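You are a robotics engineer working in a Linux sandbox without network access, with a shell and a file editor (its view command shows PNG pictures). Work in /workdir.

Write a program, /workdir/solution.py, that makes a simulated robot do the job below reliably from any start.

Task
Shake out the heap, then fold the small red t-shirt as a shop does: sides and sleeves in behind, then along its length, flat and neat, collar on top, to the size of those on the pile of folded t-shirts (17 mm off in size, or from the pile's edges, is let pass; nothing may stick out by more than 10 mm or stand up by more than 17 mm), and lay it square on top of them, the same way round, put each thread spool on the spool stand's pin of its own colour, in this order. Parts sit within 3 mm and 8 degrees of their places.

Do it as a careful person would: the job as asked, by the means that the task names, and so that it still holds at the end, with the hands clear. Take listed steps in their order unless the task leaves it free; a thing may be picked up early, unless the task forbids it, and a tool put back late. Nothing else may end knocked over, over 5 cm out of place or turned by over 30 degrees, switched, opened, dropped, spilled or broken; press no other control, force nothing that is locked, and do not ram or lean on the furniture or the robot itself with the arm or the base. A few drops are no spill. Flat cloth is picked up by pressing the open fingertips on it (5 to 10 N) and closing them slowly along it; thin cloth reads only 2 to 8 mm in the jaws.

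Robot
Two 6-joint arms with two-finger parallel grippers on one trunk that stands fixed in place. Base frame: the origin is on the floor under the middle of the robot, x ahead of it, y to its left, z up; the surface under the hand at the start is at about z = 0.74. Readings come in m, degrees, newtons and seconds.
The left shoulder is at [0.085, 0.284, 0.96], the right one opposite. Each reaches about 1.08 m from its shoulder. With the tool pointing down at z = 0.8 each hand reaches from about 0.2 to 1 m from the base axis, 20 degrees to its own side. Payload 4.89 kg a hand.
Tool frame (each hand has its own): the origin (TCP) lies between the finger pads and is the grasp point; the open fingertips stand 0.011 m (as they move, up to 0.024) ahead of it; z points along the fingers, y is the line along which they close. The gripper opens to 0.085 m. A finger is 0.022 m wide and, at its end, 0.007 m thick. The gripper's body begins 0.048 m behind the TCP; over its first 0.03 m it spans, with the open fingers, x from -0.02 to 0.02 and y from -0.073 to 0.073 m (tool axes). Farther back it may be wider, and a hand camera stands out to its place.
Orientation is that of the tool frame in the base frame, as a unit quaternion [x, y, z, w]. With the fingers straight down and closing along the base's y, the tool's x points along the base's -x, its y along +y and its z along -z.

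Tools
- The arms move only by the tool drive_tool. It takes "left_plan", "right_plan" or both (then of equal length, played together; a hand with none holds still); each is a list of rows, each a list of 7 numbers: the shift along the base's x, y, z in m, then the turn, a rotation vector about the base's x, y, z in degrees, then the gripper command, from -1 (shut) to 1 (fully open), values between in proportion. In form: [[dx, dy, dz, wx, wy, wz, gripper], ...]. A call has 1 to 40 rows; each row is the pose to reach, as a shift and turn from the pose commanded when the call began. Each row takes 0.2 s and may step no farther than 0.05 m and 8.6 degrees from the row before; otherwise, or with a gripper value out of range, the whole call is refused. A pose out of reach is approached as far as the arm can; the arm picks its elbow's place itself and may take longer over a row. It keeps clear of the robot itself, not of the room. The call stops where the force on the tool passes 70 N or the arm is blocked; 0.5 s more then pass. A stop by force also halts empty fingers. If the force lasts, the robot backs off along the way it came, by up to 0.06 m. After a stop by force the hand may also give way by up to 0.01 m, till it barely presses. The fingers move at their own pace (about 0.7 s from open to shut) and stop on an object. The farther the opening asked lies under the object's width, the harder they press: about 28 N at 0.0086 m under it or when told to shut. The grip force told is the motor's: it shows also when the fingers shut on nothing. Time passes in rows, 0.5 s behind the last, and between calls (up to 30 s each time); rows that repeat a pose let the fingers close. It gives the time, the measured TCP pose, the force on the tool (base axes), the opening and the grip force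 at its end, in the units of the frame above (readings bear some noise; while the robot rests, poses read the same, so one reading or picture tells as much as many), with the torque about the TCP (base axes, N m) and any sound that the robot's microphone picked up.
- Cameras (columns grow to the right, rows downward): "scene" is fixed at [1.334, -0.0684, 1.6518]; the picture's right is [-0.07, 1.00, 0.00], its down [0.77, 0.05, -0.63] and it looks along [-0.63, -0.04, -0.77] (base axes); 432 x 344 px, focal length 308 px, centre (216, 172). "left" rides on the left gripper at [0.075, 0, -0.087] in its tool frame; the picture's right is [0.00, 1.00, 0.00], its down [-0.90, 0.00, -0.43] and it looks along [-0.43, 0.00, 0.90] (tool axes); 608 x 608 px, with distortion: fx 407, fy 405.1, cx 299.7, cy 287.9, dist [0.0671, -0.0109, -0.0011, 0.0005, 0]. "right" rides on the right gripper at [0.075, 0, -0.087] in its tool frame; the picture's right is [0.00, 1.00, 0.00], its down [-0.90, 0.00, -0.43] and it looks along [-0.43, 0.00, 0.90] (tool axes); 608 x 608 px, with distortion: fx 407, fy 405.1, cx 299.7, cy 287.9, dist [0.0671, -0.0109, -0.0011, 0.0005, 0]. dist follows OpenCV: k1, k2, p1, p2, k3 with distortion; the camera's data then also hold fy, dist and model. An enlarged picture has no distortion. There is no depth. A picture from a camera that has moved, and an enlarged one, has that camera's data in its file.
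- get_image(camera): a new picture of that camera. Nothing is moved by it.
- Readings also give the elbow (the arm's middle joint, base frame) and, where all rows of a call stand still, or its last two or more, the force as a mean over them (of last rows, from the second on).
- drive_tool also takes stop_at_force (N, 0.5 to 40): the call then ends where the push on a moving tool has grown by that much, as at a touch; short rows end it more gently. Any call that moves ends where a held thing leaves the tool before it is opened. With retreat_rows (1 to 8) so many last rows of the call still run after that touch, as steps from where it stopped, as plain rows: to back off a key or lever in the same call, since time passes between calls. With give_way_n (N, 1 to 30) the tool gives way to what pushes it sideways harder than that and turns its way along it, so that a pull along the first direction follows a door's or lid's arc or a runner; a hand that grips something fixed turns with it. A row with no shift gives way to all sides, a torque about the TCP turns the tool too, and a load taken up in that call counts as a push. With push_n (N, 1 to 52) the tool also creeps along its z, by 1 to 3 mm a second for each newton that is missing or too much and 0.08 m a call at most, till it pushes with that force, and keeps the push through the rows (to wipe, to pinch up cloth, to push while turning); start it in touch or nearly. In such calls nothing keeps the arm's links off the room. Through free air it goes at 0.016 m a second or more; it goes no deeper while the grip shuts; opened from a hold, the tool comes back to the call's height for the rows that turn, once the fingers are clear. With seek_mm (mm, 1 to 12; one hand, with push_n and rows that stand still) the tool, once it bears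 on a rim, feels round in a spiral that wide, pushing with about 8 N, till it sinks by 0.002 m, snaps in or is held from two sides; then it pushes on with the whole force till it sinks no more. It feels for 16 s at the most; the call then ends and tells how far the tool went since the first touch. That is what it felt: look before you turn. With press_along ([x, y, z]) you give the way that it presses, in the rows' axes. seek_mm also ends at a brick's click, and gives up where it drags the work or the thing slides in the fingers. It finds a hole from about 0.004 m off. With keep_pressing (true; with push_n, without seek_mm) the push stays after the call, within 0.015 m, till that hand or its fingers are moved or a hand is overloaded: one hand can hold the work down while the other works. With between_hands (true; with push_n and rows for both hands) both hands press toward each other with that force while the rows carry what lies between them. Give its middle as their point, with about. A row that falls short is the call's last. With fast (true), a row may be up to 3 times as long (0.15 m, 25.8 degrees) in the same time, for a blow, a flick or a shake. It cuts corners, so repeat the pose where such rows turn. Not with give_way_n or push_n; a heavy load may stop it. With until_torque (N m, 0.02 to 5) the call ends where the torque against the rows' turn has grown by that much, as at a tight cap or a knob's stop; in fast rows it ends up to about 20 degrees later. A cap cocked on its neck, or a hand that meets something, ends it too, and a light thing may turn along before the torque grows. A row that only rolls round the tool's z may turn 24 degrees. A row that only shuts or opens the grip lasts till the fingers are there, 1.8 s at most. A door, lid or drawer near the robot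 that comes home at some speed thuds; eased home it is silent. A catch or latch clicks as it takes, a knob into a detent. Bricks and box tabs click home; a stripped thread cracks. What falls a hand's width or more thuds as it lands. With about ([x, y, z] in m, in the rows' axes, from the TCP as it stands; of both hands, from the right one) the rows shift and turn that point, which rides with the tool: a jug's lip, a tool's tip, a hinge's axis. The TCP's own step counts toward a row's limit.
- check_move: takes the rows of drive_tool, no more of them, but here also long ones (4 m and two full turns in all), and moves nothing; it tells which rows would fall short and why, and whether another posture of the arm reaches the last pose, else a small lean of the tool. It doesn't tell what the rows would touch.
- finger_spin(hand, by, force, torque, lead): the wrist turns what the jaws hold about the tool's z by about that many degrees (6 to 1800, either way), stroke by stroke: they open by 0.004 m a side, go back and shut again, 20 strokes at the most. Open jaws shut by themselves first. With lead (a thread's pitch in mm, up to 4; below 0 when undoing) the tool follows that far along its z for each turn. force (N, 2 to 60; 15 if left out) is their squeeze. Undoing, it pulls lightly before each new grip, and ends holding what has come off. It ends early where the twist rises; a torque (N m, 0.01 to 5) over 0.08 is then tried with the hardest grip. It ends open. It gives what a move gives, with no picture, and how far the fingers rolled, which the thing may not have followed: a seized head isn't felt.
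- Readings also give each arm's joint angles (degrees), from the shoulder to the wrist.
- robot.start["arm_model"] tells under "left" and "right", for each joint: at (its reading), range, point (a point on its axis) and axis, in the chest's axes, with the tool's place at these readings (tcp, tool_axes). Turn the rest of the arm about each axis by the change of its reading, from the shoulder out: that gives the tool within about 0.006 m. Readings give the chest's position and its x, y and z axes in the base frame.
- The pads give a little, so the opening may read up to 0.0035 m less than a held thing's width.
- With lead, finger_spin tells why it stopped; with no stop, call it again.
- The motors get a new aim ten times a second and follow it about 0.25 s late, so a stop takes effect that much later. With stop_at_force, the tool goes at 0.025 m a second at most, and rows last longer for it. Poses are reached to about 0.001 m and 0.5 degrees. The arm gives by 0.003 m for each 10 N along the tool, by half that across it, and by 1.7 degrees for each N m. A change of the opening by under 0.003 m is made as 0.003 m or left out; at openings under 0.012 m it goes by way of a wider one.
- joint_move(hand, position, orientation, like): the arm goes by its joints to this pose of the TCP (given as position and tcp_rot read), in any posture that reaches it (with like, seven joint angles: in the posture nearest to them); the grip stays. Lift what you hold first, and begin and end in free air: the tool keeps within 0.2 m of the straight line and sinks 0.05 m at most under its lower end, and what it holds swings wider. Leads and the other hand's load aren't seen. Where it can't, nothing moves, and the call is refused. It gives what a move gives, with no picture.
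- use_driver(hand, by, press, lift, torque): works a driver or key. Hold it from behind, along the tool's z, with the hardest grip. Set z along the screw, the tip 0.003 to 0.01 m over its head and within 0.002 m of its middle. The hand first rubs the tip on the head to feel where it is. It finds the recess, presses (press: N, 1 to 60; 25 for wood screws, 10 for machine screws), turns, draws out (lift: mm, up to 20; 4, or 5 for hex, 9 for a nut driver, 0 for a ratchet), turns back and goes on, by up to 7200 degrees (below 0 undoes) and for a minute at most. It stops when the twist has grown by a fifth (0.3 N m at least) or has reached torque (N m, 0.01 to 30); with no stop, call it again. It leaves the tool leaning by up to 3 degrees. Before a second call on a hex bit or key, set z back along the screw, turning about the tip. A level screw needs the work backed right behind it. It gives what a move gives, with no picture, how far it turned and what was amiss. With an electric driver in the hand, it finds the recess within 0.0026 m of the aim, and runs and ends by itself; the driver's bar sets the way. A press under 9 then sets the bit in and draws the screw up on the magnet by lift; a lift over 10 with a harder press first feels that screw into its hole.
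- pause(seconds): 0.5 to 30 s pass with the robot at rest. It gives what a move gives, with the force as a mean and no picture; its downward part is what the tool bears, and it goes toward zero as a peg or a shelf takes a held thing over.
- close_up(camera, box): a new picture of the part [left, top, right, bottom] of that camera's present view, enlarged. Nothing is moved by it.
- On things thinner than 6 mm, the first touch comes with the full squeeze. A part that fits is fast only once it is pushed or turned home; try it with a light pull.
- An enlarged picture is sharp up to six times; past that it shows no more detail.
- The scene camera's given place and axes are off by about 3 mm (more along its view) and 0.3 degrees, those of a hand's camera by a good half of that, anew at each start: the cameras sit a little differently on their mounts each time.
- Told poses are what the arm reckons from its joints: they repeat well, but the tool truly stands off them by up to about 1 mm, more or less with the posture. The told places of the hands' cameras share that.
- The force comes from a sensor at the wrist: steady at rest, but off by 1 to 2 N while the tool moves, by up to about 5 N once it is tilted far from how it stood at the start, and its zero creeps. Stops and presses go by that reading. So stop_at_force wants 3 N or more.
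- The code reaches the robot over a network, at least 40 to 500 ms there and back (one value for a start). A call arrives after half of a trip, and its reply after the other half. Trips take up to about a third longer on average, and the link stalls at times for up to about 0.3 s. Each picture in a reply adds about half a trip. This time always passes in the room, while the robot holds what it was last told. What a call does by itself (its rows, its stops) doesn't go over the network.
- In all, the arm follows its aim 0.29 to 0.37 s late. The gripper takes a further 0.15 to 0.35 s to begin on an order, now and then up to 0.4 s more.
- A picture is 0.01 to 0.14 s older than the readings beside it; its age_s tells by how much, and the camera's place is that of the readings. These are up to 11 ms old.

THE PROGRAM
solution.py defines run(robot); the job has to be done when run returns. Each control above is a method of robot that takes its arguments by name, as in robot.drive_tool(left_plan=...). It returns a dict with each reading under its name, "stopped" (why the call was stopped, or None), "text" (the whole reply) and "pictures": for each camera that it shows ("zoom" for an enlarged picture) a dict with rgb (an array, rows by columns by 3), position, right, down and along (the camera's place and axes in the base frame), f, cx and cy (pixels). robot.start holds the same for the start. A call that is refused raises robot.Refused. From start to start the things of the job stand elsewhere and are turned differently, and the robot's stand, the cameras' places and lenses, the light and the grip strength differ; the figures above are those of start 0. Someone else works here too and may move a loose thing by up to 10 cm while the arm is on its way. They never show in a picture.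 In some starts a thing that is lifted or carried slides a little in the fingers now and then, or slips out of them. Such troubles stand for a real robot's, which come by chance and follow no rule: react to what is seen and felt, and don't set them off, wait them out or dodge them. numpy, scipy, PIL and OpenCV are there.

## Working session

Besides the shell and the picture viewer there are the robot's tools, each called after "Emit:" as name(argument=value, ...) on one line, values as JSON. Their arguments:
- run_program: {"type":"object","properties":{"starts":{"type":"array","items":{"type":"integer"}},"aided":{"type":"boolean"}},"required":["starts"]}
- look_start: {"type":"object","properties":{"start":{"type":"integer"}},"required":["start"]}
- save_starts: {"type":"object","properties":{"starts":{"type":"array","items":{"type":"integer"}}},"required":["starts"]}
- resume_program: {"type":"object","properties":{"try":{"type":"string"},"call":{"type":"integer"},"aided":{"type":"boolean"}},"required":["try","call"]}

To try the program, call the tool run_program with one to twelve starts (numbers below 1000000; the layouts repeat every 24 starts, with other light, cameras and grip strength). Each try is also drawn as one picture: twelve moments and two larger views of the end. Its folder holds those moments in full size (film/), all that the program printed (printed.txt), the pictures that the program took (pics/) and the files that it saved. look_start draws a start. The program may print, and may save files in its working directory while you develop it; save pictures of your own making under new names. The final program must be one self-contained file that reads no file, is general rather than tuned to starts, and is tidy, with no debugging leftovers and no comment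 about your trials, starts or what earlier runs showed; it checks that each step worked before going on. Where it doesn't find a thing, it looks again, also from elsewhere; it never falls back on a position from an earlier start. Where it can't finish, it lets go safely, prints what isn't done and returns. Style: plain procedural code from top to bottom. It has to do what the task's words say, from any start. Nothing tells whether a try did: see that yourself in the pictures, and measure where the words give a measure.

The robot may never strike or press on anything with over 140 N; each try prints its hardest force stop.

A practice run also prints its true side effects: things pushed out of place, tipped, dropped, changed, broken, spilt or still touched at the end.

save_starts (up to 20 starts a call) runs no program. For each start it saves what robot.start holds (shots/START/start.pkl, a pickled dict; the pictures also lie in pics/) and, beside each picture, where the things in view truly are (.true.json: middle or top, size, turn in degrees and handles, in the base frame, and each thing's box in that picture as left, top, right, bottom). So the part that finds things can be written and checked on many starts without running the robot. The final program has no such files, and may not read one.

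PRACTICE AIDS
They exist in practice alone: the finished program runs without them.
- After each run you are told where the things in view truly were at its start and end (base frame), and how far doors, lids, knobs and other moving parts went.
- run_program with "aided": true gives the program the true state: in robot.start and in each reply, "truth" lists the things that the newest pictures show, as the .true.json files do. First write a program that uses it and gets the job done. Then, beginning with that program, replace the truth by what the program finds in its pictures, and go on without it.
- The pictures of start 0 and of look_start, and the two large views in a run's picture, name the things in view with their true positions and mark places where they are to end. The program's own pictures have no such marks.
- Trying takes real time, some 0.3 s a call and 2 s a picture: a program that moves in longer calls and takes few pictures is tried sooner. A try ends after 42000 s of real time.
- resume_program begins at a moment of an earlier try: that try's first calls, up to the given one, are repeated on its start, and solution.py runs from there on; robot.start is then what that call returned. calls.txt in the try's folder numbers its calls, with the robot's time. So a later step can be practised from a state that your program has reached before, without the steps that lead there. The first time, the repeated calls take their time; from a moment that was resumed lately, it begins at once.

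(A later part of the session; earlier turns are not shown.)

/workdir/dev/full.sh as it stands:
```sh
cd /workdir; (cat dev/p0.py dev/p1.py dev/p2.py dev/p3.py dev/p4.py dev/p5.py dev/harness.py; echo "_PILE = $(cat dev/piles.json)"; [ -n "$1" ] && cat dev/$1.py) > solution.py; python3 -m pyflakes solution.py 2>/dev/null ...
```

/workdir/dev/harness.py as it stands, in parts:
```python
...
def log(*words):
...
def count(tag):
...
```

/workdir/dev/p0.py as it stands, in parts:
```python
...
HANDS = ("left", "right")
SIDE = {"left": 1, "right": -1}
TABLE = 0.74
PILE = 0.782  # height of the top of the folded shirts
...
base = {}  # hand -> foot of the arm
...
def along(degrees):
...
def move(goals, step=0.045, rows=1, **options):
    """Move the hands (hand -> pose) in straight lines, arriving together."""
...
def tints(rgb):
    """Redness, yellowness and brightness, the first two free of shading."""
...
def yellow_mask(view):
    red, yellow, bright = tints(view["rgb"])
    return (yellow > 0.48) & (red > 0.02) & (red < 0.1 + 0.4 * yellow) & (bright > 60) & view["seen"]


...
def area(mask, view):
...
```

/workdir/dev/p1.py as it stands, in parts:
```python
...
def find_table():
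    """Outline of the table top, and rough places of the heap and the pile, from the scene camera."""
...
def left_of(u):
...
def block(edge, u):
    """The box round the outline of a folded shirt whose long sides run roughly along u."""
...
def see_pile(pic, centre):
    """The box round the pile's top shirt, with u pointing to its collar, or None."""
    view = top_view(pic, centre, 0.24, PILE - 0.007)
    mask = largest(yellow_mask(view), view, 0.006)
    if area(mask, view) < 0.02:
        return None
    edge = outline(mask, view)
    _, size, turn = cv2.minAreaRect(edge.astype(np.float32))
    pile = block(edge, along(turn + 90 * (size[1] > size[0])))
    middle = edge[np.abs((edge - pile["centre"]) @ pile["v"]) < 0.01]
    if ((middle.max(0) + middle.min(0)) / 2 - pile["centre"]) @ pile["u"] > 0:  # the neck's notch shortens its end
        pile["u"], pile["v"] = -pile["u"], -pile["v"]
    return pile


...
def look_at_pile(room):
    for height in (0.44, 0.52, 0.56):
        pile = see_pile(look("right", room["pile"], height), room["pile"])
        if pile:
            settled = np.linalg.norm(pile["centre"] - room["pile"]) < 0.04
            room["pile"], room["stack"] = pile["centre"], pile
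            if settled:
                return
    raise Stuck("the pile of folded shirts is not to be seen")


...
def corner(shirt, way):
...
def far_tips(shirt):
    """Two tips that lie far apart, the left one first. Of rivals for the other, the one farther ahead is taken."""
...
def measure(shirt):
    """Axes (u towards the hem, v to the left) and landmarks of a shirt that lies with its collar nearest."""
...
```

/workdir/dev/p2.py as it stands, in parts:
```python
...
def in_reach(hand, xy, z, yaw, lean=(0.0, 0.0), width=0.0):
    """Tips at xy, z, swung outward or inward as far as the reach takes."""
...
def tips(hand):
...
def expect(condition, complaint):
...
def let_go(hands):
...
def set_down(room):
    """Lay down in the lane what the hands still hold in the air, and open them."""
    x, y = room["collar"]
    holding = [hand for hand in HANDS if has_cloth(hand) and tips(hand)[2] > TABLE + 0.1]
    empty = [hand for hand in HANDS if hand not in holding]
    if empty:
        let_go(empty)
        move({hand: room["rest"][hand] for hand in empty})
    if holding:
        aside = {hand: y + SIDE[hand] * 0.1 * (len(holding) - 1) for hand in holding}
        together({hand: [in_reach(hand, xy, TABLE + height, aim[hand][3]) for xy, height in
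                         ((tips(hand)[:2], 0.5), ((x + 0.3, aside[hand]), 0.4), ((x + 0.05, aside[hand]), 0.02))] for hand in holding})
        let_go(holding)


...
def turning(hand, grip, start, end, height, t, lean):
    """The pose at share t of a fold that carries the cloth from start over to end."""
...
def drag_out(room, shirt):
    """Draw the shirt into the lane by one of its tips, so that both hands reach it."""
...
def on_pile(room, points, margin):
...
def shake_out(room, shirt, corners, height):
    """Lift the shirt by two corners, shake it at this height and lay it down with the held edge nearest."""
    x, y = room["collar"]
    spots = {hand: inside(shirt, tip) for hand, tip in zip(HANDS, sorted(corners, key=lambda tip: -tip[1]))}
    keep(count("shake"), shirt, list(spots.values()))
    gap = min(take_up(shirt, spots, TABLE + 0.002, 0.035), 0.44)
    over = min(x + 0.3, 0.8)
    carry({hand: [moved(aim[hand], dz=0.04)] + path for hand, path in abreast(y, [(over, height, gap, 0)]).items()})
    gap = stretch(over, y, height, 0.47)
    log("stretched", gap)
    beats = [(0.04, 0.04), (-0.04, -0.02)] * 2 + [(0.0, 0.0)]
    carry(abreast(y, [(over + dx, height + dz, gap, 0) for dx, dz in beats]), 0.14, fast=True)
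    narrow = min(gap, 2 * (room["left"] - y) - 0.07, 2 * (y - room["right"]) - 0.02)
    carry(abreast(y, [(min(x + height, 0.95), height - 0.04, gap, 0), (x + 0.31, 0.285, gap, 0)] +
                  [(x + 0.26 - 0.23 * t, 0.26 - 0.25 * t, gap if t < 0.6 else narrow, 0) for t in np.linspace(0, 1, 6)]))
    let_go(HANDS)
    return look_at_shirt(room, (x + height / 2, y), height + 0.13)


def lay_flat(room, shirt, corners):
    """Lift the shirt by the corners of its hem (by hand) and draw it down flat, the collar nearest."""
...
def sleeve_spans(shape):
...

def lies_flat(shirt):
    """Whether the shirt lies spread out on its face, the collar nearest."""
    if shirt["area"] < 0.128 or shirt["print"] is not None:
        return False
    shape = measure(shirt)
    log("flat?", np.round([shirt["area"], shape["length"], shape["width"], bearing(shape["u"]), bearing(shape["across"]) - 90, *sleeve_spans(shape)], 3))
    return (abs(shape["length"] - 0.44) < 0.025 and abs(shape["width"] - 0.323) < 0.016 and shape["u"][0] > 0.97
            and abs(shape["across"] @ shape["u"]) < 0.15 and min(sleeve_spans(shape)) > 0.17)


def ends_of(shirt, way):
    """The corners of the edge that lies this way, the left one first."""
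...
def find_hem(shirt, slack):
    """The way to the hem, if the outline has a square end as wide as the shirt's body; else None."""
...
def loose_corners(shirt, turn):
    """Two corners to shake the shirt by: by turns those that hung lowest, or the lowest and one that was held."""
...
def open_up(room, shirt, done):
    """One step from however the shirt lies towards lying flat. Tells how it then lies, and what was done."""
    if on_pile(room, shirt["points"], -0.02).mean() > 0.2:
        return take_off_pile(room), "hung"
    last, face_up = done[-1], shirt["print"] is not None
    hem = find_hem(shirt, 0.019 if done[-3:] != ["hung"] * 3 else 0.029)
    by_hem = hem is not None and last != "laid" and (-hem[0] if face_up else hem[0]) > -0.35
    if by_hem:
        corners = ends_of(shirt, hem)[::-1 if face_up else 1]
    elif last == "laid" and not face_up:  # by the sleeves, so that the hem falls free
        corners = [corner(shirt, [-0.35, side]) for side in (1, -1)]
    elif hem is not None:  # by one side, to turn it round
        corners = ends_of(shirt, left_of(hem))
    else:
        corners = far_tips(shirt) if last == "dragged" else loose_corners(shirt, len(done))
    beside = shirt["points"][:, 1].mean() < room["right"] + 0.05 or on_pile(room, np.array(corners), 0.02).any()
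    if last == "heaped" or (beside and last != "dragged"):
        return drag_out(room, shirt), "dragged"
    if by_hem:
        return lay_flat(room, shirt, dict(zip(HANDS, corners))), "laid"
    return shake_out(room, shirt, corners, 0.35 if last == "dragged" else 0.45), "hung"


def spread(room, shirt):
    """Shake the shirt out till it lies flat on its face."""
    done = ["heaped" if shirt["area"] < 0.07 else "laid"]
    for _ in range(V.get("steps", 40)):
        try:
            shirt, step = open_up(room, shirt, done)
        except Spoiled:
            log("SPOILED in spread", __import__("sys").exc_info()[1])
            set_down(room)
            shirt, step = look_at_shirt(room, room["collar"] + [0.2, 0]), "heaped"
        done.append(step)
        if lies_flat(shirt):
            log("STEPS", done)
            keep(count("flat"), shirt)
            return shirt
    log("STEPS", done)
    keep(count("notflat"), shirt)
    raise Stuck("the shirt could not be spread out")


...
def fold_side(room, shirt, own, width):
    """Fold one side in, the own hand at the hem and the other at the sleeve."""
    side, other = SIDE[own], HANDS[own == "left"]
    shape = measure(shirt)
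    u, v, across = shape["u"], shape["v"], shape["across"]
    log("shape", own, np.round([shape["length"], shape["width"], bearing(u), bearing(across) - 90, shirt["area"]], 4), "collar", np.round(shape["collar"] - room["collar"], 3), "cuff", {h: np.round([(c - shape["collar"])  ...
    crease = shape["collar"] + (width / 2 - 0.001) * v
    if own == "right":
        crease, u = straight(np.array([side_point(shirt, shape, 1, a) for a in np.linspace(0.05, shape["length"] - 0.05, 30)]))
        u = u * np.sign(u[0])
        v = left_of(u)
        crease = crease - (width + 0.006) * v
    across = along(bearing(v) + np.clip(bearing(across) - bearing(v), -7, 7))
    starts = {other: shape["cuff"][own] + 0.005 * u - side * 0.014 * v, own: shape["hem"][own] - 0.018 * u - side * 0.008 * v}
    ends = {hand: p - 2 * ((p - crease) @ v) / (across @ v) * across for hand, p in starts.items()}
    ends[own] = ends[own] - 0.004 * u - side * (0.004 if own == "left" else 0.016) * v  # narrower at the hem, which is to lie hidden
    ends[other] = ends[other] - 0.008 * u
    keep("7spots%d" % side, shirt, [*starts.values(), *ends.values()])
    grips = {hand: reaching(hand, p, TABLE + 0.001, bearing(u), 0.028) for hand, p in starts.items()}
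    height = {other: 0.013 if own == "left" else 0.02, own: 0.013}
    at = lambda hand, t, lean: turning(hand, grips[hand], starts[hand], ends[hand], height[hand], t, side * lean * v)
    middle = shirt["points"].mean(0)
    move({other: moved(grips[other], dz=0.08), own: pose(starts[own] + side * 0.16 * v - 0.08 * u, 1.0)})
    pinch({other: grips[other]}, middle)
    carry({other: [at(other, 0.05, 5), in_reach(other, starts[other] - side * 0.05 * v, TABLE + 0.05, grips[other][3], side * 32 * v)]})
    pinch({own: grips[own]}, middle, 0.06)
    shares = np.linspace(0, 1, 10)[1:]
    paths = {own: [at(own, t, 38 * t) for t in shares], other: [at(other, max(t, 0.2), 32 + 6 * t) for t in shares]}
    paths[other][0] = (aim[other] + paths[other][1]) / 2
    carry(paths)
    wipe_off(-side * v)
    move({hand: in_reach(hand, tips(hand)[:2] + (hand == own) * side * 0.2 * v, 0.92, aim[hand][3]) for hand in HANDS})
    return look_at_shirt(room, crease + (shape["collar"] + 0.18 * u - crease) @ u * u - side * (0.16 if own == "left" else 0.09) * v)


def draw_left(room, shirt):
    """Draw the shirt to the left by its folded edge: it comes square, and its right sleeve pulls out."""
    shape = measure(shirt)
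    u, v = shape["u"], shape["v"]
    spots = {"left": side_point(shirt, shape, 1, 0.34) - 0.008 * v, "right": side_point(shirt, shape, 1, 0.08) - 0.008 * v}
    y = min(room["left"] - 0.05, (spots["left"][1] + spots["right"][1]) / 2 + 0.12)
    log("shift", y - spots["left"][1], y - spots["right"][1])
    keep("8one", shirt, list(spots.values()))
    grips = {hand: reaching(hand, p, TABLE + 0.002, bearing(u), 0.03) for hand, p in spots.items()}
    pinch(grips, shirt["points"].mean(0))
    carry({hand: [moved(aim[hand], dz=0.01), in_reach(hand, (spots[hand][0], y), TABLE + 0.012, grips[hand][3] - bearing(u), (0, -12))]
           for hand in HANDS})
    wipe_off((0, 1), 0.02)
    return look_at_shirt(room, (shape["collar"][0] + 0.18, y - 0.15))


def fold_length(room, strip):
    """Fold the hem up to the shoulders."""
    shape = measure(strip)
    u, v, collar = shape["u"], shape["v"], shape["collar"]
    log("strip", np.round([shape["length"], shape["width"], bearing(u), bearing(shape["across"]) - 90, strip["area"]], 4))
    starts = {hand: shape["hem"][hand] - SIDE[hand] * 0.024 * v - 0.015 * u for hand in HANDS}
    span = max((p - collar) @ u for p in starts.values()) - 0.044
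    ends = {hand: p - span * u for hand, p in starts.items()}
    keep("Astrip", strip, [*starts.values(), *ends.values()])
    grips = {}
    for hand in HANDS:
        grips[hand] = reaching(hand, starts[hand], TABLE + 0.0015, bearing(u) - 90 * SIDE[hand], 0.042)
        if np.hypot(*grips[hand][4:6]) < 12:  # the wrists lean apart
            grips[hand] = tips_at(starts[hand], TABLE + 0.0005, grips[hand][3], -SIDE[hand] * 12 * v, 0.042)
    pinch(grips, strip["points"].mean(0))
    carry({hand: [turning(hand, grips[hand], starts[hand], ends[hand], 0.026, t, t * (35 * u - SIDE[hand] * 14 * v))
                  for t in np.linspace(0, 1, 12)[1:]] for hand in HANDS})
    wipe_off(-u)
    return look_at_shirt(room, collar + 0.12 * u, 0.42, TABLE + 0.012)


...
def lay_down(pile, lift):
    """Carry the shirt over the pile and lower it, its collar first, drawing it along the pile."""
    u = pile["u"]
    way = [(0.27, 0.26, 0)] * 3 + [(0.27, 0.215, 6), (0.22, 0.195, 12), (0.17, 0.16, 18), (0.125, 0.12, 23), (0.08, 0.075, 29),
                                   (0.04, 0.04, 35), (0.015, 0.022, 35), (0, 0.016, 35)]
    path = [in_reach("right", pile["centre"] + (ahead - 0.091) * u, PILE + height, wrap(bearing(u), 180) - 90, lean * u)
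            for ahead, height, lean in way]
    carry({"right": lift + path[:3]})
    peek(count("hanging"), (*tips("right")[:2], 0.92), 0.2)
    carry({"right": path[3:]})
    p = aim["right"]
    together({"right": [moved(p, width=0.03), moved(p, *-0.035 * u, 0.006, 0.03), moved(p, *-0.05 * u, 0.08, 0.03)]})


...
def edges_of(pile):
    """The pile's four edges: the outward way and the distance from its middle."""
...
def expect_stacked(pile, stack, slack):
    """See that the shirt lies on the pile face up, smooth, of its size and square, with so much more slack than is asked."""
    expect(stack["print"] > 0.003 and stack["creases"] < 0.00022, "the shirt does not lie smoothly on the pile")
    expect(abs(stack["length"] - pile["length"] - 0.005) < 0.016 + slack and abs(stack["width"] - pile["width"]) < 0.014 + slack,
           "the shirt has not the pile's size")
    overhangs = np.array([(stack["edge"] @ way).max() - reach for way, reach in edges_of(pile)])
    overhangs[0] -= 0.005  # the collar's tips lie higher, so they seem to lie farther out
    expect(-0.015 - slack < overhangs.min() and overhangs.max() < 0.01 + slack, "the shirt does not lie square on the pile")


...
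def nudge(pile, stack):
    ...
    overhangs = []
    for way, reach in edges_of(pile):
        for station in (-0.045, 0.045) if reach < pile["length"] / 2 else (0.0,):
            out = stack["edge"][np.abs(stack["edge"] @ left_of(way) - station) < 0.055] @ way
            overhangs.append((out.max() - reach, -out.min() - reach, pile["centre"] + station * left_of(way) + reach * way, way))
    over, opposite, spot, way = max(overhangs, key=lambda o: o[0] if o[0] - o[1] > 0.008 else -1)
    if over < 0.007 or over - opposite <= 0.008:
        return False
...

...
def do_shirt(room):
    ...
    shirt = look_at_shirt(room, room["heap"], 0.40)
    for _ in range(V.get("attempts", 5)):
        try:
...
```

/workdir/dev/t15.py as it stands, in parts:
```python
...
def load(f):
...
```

View /workdir/runs/021_start12/film.png

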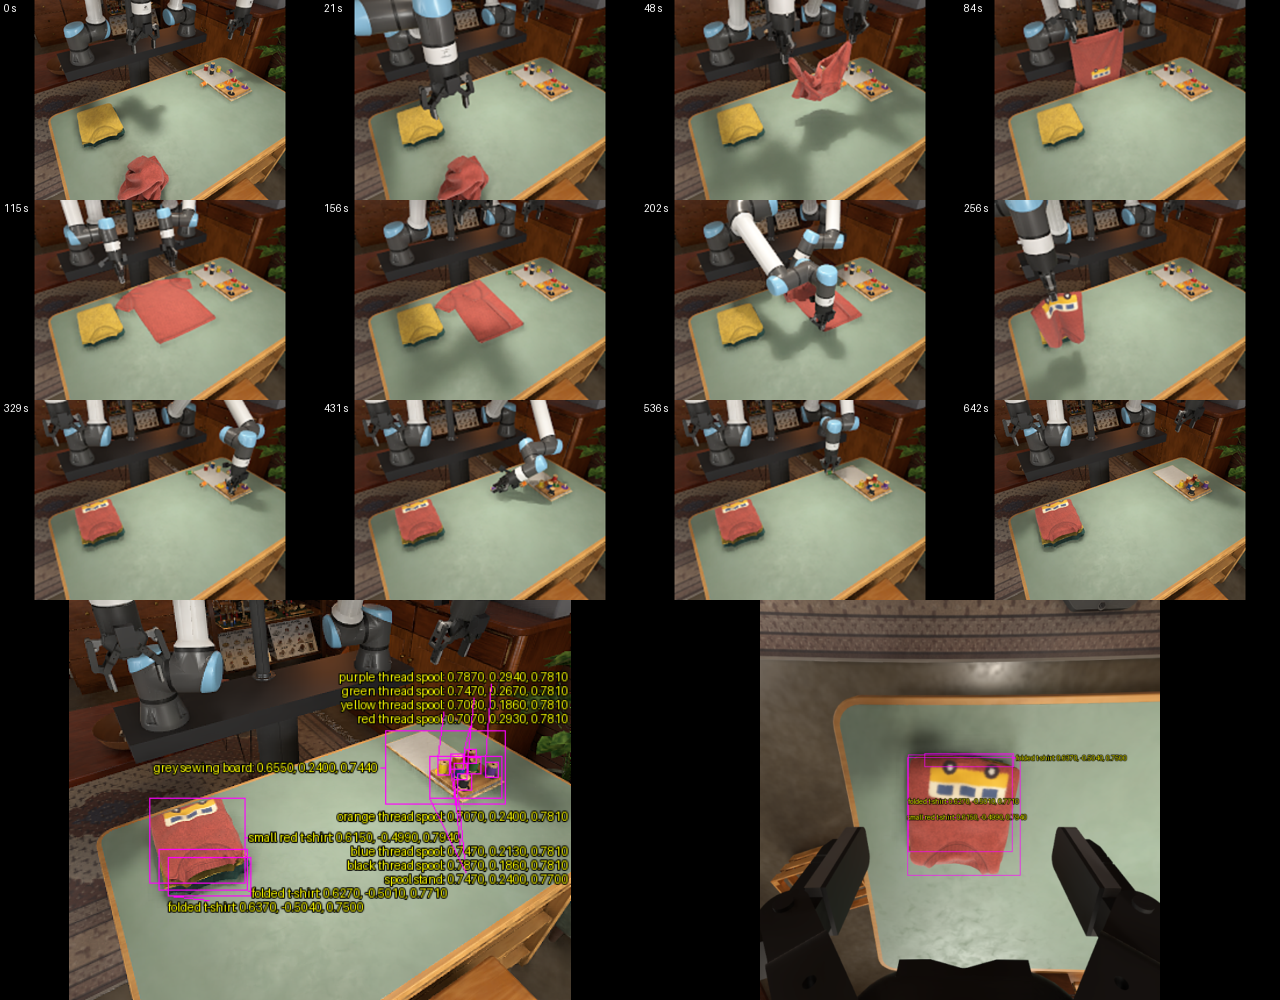

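```bash
cd /workdir && python3 - <<'E'
def sub(f,a,b,n=1):
    s=open(f).read(); assert s.count(a)==n,(f,a,s.count(a)); open(f,'w').write(s.replace(a,b))
sub('dev/p0.py','(yellow > 0.48) & (red > 0.02)','(yellow > 0.48) & (red > -0.04)')
sub('dev/p1.py','''    pile = block(edge, along(turn + 90 * (size[1] > size[0])))
''','''    pile = block(edge, along(turn + 90 * (size[1] > size[0])))
    pile["whole"] = area(mask, view) > 0.89 * pile["length"] * pile["width"]
''')
sub('dev/p1.py','''            if settled:
                return''','''            if settled and (pile["whole"] or height > 0.55):
                return''')
P='dev/p2.py'
sub(P,'''def lies_flat(shirt):
''','''def collar_shows(shirt, shape):
    """Whether both tips of the collar lie out, side by side in the shirt's middle."""
    edge = (shirt["edge"] - shape["collar"]) @ np.array([shape["u"], shape["v"]]).T
    left, right = (edge[(edge[:, 0] + (np.abs(side * edge[:, 1] - 0.067) > 0.052)).argmin()] for side in (1, -1))
    return abs(left[0] - right[0]) < 0.012 and abs(left[1] - right[1] - 0.102) < 0.013 and abs(left[1] + right[1]) < 0.04


def lies_flat(shirt):
''')
sub(P,'''and min(sleeve_spans(shape)) > 0.17)''','''and min(sleeve_spans(shape)) > 0.17 and collar_shows(shirt, shape))''')
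sub(P,'''    done = ["heaped" if shirt["area"] < 0.07 else "laid"]''','''    done = ["heaped" if shirt["area"] < 0.07 else "laid" if shirt["area"] < 0.128 else "hung"]''')
sub(P,'2 * (y - room["right"]) - 0.02)','2 * (y - room["right"]) - 0.05)')
# recovery: corners clear of the pile
sub(P,'''    hem = find_hem(shirt, 0.019 if done[-3:] != ["hung"] * 3 else 0.029)
    by_hem = hem is not None and last != "laid" and (-hem[0] if face_up else hem[0]) > -0.35
    if by_hem:
        corners = ends_of(shirt, hem)[::-1 if face_up else 1]
    elif last == "laid" and not face_up:  # by the sleeves, so that the hem falls free
        corners = [corner(shirt, [-0.35, side]) for side in (1, -1)]
    elif hem is not None:  # by one side, to turn it round
        corners = ends_of(shirt, left_of(hem))
    else:
        corners = far_tips(shirt) if last == "dragged" else loose_corners(shirt, len(done))
    beside = shirt["points"][:, 1].mean() < room["right"] + 0.05 or on_pile(room, np.array(corners), 0.02).any()
    if last == "heaped" or (beside and last != "dragged"):
        return drag_out(room, shirt), "dragged"
    if by_hem:
        return lay_flat(room, shirt, dict(zip(HANDS, corners))), "laid"
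    return shake_out''','''    clear = dict(shirt, edge=shirt["edge"][~on_pile(room, shirt["edge"], 0.025)])
    if last == "heaped" or (last != "dragged" and shirt["points"][:, 1].mean() < room["right"] + 0.05):
        return drag_out(room, clear), "dragged"
    hem = find_hem(shirt, 0.019 if done[-3:] != ["hung"] * 3 else 0.023)
    if hem is not None and last != "laid" and (-hem[0] if face_up else hem[0]) > -0.35:
        return lay_flat(room, shirt, dict(zip(HANDS, ends_of(clear, hem)[::-1 if face_up else 1]))), "laid"
    if last == "laid" and not face_up:  # by the sleeves, so that the hem falls free
        corners = [corner(clear, [-0.35, side]) for side in (1, -1)]
    elif hem is not None:  # by one side, to turn it round
        corners = ends_of(clear, left_of(hem))
    else:
        corners = far_tips(clear) if last == "dragged" else loose_corners(clear, len(done))
    return shake_out''')
sub(P,'''    if empty:
        let_go(empty)
        move({hand: room["rest"][hand] for hand in empty})
''','''    low = [hand for hand in empty if tips(hand)[2] < TABLE + 0.2]
    if low:
        let_go(low)
    if empty:
        move({hand: room["rest"][hand] for hand in empty})
''')
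# folds
sub(P,'(width / 2 - 0.001) * v','width / 2 * v')
sub(P,'crease - (width + 0.006) * v','crease - (width + 0.01) * v')
sub(P,'side * (0.004 if own == "left" else 0.016) * v','side * (0.002 if own == "left" else 0.034) * v')
sub(P,'''    at = lambda hand, t, lean: turning(hand, grips[hand], starts[hand], ends[hand], height[hand], t, side * lean * v)
''','''    ahead = {other: 0.4 * grips[own][4:6], own: 0}  # the nearer wrist makes room for the farther one
    at = lambda hand, t, lean: turning(hand, grips[hand], starts[hand], ends[hand], height[hand], t, side * lean * v + ahead[hand])
''')
sub(P,'grips[other][3], side * 32 * v)]})','grips[other][3], side * 32 * v + ahead[other])]})')
sub(P,'''    starts = {hand: shape["hem"][hand] - SIDE[hand] * 0.024 * v - 0.015 * u for hand in HANDS}
    span = max((p - collar) @ u for p in starts.values()) - 0.044
''','''    inset = min(0.024, ((shape["hem"]["left"] - shape["hem"]["right"]) @ v - 0.114) / 2)
    starts = {hand: shape["hem"][hand] - SIDE[hand] * inset * v - 0.015 * u for hand in HANDS}
    span = max((p - collar) @ u for p in starts.values()) - 0.048
''')
sub(P,'pile["centre"] + (ahead - 0.091) * u, PILE','pile["centre"] + (ahead - 0.091) * u - 0.002 * pile["v"], PILE')
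sub(P,'''    expect(abs(stack["length"] - pile["length"] - 0.005) < 0.016 + slack and abs(stack["width"] - pile["width"]) < 0.014 + slack,
           "the shirt has not the pile's size")
    overhangs = np.array([(stack["edge"] @ way).max() - reach for way, reach in edges_of(pile)])
    overhangs[0] -= 0.005  # the collar's tips lie higher, so they seem to lie farther out
    expect(-0.015 - slack < overhangs.min() and overhangs.max() < 0.01 + slack, "the shirt does not lie square on the pile")
''','''    swell = np.array([0.006, 0.004, 0.003, 0.003])  # the raised rim seems to lie farther out, the collar's tips most
    misfit = [stack["length"] - pile["length"] - swell[:2].sum(), stack["width"] - pile["width"] - swell[2:].sum()]
    expect(np.abs(misfit).max() < 0.016 + slack, "the shirt has not the pile's size")
    overhangs = [(stack["edge"] @ way).max() - reach for way, reach in edges_of(pile)] - swell
    expect(-0.016 - slack < overhangs.min() and overhangs.max() < 0.009 + slack, "the shirt does not lie square on the pile")
''')
sub(P,'''        for station in (-0.045, 0.045) if reach < pile["length"] / 2 else (0.0,):
            out = stack["edge"][np.abs(stack["edge"] @ left_of(way) - station) < 0.055] @ way
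            overhangs.append((out.max() - reach, -out.min() - reach, pile["centre"] + station * left_of(way) + reach * way, way))
''','''        for ahead in (-0.045, 0.02) if reach < pile["length"] / 2 else (0.0,):
            out = stack["edge"][stack["edge"] @ pile["u"] * ahead >= 0] @ way
            overhangs.append((out.max() - reach, -out.min() - reach, pile["centre"] + ahead * pile["u"] + reach * way, way))
''')
sub(P,'V.get("attempts", 5)','V.get("attempts", 6)')
E
sh dev/full.sh; CL=1 python3 dev/fake2.py 0 3 8 2 9 20 13 | cut -c1-330
```

```text
Done.
0 ok 399.1 ['SPOILED the shirt does not lie square on', 'PUSH [ 0.012 -0.011] -90']
   near 0.48 shake_out 64 w2-w3 L636 r27 | fold_sideleft 34 w2-w3 L809 r4 | draw_left 12 w2-w3 L828 r0 | fold_sideright 28 w3-w2 L809 r8 | fold_length 76 w3-w3 L849 r3
Done.
3 ok 398.2 ['SPOILED the shirt does not lie square on', 'PUSH [ 0.0128 -0.0096] -90']
   near 0.53 shake_out 31 w2-w3 L638 r0 | fold_sideleft 13 w2-w3 L809 r3 | draw_left 9 w2-w3 L828 r0 | fold_sideright 0 w3-w2 L809 r4 | fold_length 75 w3-w3 L849 r3
Done.
8 ok 400.7 ['SPOILED the shirt does not lie square on', 'PUSH [ 0.013  -0.0103] -90']
   near 0.48 shake_out 0 w3-w3 L636 r1 | fold_sideleft 34 w2-w3 L809 r4 | draw_left 14 w2-w3 L828 r0 | fold_sideright 30 w3-w2 L809 r8 | fold_length 74 w3-w3 L849 r3
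Not done: the red shirt folded on the pile, the spools on their pins (the shirt could not be spread out).
2 ok 1228.8 ['SPOILED the shirt does not lie square on']
   near 0.28 fold_sideleft 52 w2-w3 L802 r7 | draw_left -9 w2-w3 L828 r1 | fold_length 67 w3-w3 L849 r3
Done.
9 ok 205.6 ['PUSH [ 0.0134 -0.0102] 90', 'PUSH [ 0.0128 -0.0096] -90']
   near 0.33 draw_left 53 w2-w3 L828 r0 | fold_sideright 74 w3-w2 L802 r17 | fold_length 70 w3-w3 L849 r3
Done.
20 ok 427.0 ['SPOILED the shirt does not lie square on', 'SPOILED in spread the shirt lies out of ', 'PUSH [ 0.0126 -0.0097] -90']
   near 0.23 shake_out 33 w3-upper L636 r20 | free_sleeves 63 w3-upper L771 r17 | draw_left 69 w2-w2 L827 r1 | fold_sideright 26 w2-upper L802 r19 | fold_length 67 w3-w3 L849 r3
Done.
13 ok 392.5 ['SPOILED the shirt does not lie square on', 'PUSH [ 0.0134 -0.0105] -90']
   near 0.43 shake_out 24 w3-w3 L636 r1 | fold_sideleft 54 w2-w3 L802 r8 | draw_left -4 w2-w3 L828 r1 | fold_sideright 48 w3-w2 L809 r5 | fold_length 74 w3-w3 L849 r3
```

```bash
cd /workdir && python3 - <<'E'
def sub(f,a,b,n=1):
    s=open(f).read(); assert s.count(a)==n,(f,a,s.count(a)); open(f,'w').write(s.replace(a,b))
P='dev/p2.py'
sub(P,'''    ahead = {other: 0.4 * grips[own][4:6], own: 0}  # the nearer wrist makes room for the farther one
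    at = lambda hand, t, lean: turning(hand, grips[hand], starts[hand], ends[hand], height[hand], t, side * lean * v + ahead[hand])
''','''    at = lambda hand, t, lean: turning(hand, grips[hand], starts[hand], ends[hand], height[hand], t, lean)
    tilt = side * 32 * v + 0.8 * max(at(own, 0.5, side * 19 * v)[4], 0) * u  # the nearer wrist makes room for the farther one
    log("tilt", np.round(tilt), np.round(grips[own][4:6]), [np.round(at(own, t, side * 38 * t * v)[4:6]).tolist() for t in (0.2, 0.5, 0.8, 1)])
''')
sub(P,'''[at(other, 0.05, 5), in_reach(other, starts[other] - side * 0.05 * v, TABLE + 0.05, grips[other][3], side * 32 * v + ahead[other])]})''',
'''[at(other, 0.05, 0.15 * tilt), in_reach(other, starts[other] - side * 0.05 * v, TABLE + 0.05, grips[other][3], tilt)]})''')
sub(P,'''    paths = {own: [at(own, t, 38 * t) for t in shares], other: [at(other, max(t, 0.2), 32 + 6 * t) for t in shares]}''',
'''    paths = {own: [at(own, t, side * 38 * t * v) for t in shares], other: [at(other, max(t, 0.2), tilt + side * 6 * t * v) for t in shares]}''')
E
sh dev/full.sh; for s in 0 3 8 13 11; do CL=1 python3 dev/fake2.py $s | tail -1 | cut -c1-330; grep tilt /tmp/fake/log.txt | head -2; done
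```

```text
   near 0.48 shake_out 73 w2-w3 L636 r24 | fold_sideleft 52 w2-w3 L810 r4 | draw_left 12 w2-w3 L829 r0 | fold_sideright 40 w3-w2 L810 r8 | fold_length 75 w3-w3 L850 r3
tilt [19. 32.] [12.  0.] [[15.0, 5.0], [24.0, 10.0], [34.0, 13.0], [42.0, 14.0]]
tilt [ 14. -32.] [6. 0.] [[9.0, -6.0], [18.0, -13.0], [27.0, -18.0], [33.0, -22.0]]
   near 0.53 shake_out 31 w2-w3 L638 r0 | fold_sideleft 32 w2-w3 L810 r4 | draw_left 10 w2-w3 L829 r0 | fold_sideright 21 w3-w2 L810 r6 | fold_length 75 w3-w3 L850 r3
tilt [23. 32.] [16.  0.] [[20.0, 5.0], [29.0, 10.0], [39.0, 13.0], [47.0, 15.0]]
tilt [ 25. -32.] [18.  0.] [[22.0, -5.0], [31.0, -9.0], [43.0, -11.0], [54.0, -10.0]]
   near 0.48 shake_out 0 w3-w3 L636 r1 | fold_sideleft 52 w2-w3 L810 r4 | draw_left 14 w2-w3 L829 r0 | fold_sideright 43 w3-w2 L810 r8 | fold_length 74 w3-w3 L850 r3
tilt [20. 32.] [12.  0.] [[16.0, 5.0], [25.0, 10.0], [36.0, 12.0], [43.0, 14.0]]
tilt [ 13. -32.] [4. 0.] [[8.0, -6.0], [17.0, -13.0], [25.0, -19.0], [32.0, -22.0]]
   near 0.43 shake_out 24 w3-w3 L636 r1 | fold_sideleft 54 w2-w3 L803 r8 | draw_left -4 w2-w3 L829 r1 | fold_sideright 64 w3-w2 L810 r5 | fold_length 74 w3-w3 L850 r3
tilt [ 1. 32.] [0. 0.] [[-0.0, 8.0], [1.0, 19.0], [8.0, 27.0], [13.0, 33.0]]
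tilt [ 19. -32.] [ 8. -0.] [[13.0, -4.0], [24.0, -7.0], [35.0, -8.0], [43.0, -7.0]]
   near 0.48 shake_out 23 w2-w3 L636 r1 | fold_sideleft 57 w2-w3 L810 r5 | draw_left 7 w2-w3 L829 r0 | fold_sideright 36 w3-w2 L810 r8 | fold_length 74 w3-w3 L850 r3
tilt [15. 32.] [8. 0.] [[10.0, 6.0], [19.0, 13.0], [29.0, 17.0], [35.0, 20.0]]
tilt [ 18. -32.] [10.  0.] [[13.0, -6.0], [22.0, -11.0], [33.0, -14.0], [40.0, -16.0]]
```

```bash
cd /workdir && python3 - <<'E'
def sub(f,a,b,n=1):
    s=open(f).read(); assert s.count(a)==n,(f,a,s.count(a)); open(f,'w').write(s.replace(a,b))
P='dev/p2.py'
sub(P,'''    y = min(room["left"] - 0.05, (spots["left"][1] + spots["right"][1]) / 2 + 0.12)
''','''    now, hem = (spots["left"][1] + spots["right"][1]) / 2, shape["hem"]["right"][0] - base["right"][0]
    farthest = base["right"][1] + 0.09 + np.sqrt(max(1.02 ** 2 - hem ** 2, 0))  # the right hand has yet to fold the hem
    y = np.clip(min(room["left"] - 0.05, farthest), now + 0.02, now + 0.12)
''')
E
sh dev/full.sh; for s in 0 3 8 13 11; do CL=1 python3 dev/fake2.py $s | tail -1 | cut -c1-330; grep -E "tilt|shift" /tmp/fake/log.txt | head -3; done
python3 - <<'E'
import glob,re
exec(open('/workdir/dev/t15.py').read().split('if __name__')[0]); V={}; log=lambda *a:None
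exec(open('dev/p2.py').read())
bad=[]
for f in sorted(glob.glob('runs/02[13]_*/k_s*.png')):
    if re.search(r'\dflat|freed',f):
        s=load(f)
        if not collar_shows(s,measure(s)): bad.append(f[5:])
print(bad)
E
```

```text
   near 0.48 shake_out 73 w2-w3 L636 r24 | fold_sideleft 52 w2-w3 L810 r4 | draw_left 12 w2-w3 L831 r0 | fold_sideright 40 w3-w2 L810 r8 | fold_length 75 w3-w3 L852 r3
tilt [19. 32.] [12.  0.] [[15.0, 5.0], [24.0, 10.0], [34.0, 13.0], [42.0, 14.0]]
shift 0.11799989439486713 0.11799989439486713
tilt [ 14. -32.] [6. 0.] [[9.0, -6.0], [18.0, -13.0], [27.0, -18.0], [33.0, -22.0]]
   near 0.53 shake_out 31 w2-w3 L638 r0 | fold_sideleft 33 w2-w3 L810 r4 | draw_left 19 w2-w3 L831 r0 | fold_sideright 22 w3-w2 L810 r5 | fold_length 75 w3-w3 L852 r3
tilt [23. 32.] [16.  0.] [[20.0, 5.0], [29.0, 10.0], [39.0, 13.0], [47.0, 15.0]]
shift 0.0496920379428407 0.0496920379428407
tilt [ 25. -32.] [18. -0.] [[22.0, -5.0], [31.0, -9.0], [43.0, -11.0], [54.0, -10.0]]
   near 0.48 shake_out 0 w3-w3 L636 r1 | fold_sideleft 52 w2-w3 L810 r4 | draw_left 14 w2-w3 L831 r0 | fold_sideright 43 w3-w2 L810 r8 | fold_length 74 w3-w3 L852 r3
tilt [20. 32.] [12.  0.] [[16.0, 5.0], [25.0, 10.0], [36.0, 12.0], [43.0, 14.0]]
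shift 0.11795221853673951 0.11795221853673951
tilt [ 13. -32.] [4. 0.] [[8.0, -6.0], [17.0, -13.0], [25.0, -19.0], [32.0, -22.0]]
   near 0.43 shake_out 24 w3-w3 L636 r1 | fold_sideleft 54 w2-w3 L803 r8 | draw_left -5 w2-w3 L831 r1 | fold_sideright 62 w3-w2 L810 r5 | fold_length 74 w3-w3 L852 r3
tilt [ 1. 32.] [0. 0.] [[-0.0, 8.0], [1.0, 19.0], [8.0, 27.0], [13.0, 33.0]]
shift 0.10399237789829485 0.10499237789829485
tilt [ 20. -32.] [10.  0.] [[14.0, -4.0], [25.0, -7.0], [35.0, -8.0], [43.0, -7.0]]
   near 0.48 shake_out 23 w2-w3 L636 r1 | fold_sideleft 57 w2-w3 L810 r5 | draw_left 7 w2-w3 L831 r0 | fold_sideright 36 w3-w2 L810 r8 | fold_length 74 w3-w3 L852 r3
tilt [15. 32.] [8. 0.] [[10.0, 6.0], [19.0, 13.0], [29.0, 17.0], [35.0, 20.0]]
shift 0.1195 0.1205
tilt [ 18. -32.] [10.  0.] [[13.0, -6.0], [22.0, -11.0], [33.0, -14.0], [40.0, -16.0]]
['021_start19/k_s05freed.png', '023_start13/k_s04freed.png', '023_start13/k_s21flat.png', '023_start13/k_s22freed.png', '023_start2/k_s18flat.png', '023_start3/k_s06freed.png', '023_start3/k_s07freed.png', '023_start3/k_s08freed.png', '023_start8/k_s20flat.png', '023_start8/k_s21freed.png']
```

```bash
cd /workdir && cat > dev/t18.py <<'E'
import glob,re,sys,pickle
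sys.path.insert(0,'dev'); from cam import load
for n in ('p0','p1'): exec(open(f'dev/{n}.py').read())
new=yellow_mask
def old(view):
    red, yellow, bright = tints(view["rgb"])
    return (yellow > 0.48) & (red > 0.02) & (red < 0.1 + 0.4 * yellow) & (bright > 60) & view["seen"]
for d in sorted(glob.glob('shots/*'),key=lambda d:int(d[6:])):
    s=pickle.load(open(d+'/start.pkl','rb')); picture=lambda c:s['pictures']['scene']
    out=[]
    for yellow_mask in (old,new):
        r=find_table(); out.append(None if r is None else np.round(r['pile'],3))
    print(d[6:],out[1],np.round(np.linalg.norm(out[0]-out[1]),3),end=' | ')
E
python3 dev/t18.py
```

```text
0 [ 0.679 -0.453] 0.0 | 1 [ 0.543 -0.537] 0.0 | 2 [ 0.491 -0.358] 0.0 | 3 [ 0.775 -0.401] 0.0 | 4 [ 0.562 -0.485] 0.0 | 5 [ 0.523 -0.332] 0.0 | 6 [ 0.641 -0.463] 0.0 | 7 [ 0.454 -0.447] 0.0 | 8 [ 0.675 -0.422] 0.0 | 9 [ 0.528 -0.602] 0.0 | 10 [ 0.582 -0.373] 0.0 | 11 [ 0.651 -0.413] 0.0 | 12 [ 0.636 -0.502] 0.0 | 13 [ 0.656 -0.323] 0.0 | 14 [ 0.55  -0.468] 0.001 | 15 [ 0.683 -0.457] 0.0 | 16 [ 0.64  -0.429] 0.0 | 17 [ 0.484 -0.351] 0.0 | 18 [ 0.629 -0.486] 0.0 | 19 [ 0.611 -0.464] 0.001 | 20 [ 0.419 -0.68 ] 0.0 | 21 [ 0.609 -0.411] 0.0 | 22 [ 0.581 -0.411] 0.001 | 23 [ 0.505 -0.333] 0.0 | 
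```

```bash
cd /workdir && python3 - <<'E'
def sub(f,a,b,n=1):
    s=open(f).read(); assert s.count(a)==n,(f,a,s.count(a)); open(f,'w').write(s.replace(a,b))
P='dev/p2.py'
sub(P,'''    tilt = side * 32 * v + 0.8 * max(at(own, 0.5, side * 19 * v)[4], 0) * u  # the nearer wrist makes room for the farther one
    log("tilt", np.round(tilt), np.round(grips[own][4:6]), [np.round(at(own, t, side * 38 * t * v)[4:6]).tolist() for t in (0.2, 0.5, 0.8, 1)])
''','''    roll = side * v * max([0] + [lean for lean in range(39) if at(own, 1, side * lean * v)[4] < 44])  # its camera stays off the table
    tilt = side * 32 * v + 0.8 * max(at(own, 0.5, roll / 2)[4], 0) * u  # the nearer wrist makes room for the farther one
    log("tilt", np.round(tilt), np.round(roll), np.round(grips[own][4:6]), [np.round(at(own, t, roll * t)[4:6]).tolist() for t in (0.2, 0.5, 0.8, 1)])
''')
sub(P,'at(own, t, side * 38 * t * v) for t in shares','at(own, t, roll * t) for t in shares')
E
sh dev/full.sh; for s in 3 13 ; do CL=1 python3 dev/fake2.py $s | tail -1 | cut -c1-330; grep -E "tilt|shift" /tmp/fake/log.txt | head -3; done
```

```text
   near 0.53 shake_out 31 w2-w3 L638 r0 | fold_sideleft 39 w2-w3 L811 r4 | draw_left 19 w2-w3 L832 r0 | fold_sideright 39 w3-w2 L811 r4 | fold_length 75 w3-w3 L853 r3
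tilt [22. 32.] [-0. 34.] [16.  0.] [[19.0, 4.0], [27.0, 9.0], [37.0, 11.0], [44.0, 12.0]]
shift 0.049692037942866356 0.049692037942866356
tilt [ 23. -32.] [  0. -28.] [18.  0.] [[21.0, -3.0], [28.0, -6.0], [38.0, -5.0], [44.0, -5.0]]
   near 0.43 shake_out 24 w3-w3 L636 r1 | fold_sideleft 54 w2-w3 L804 r8 | draw_left -5 w2-w3 L832 r1 | fold_sideright 62 w3-w2 L811 r5 | fold_length 74 w3-w3 L853 r3
tilt [ 1. 32.] [-0. 38.] [0. 0.] [[-0.0, 8.0], [1.0, 19.0], [8.0, 27.0], [13.0, 33.0]]
shift 0.10399237789829485 0.10499237789829485
tilt [ 20. -32.] [  0. -38.] [10.  0.] [[14.0, -4.0], [25.0, -7.0], [35.0, -8.0], [43.0, -7.0]]
```

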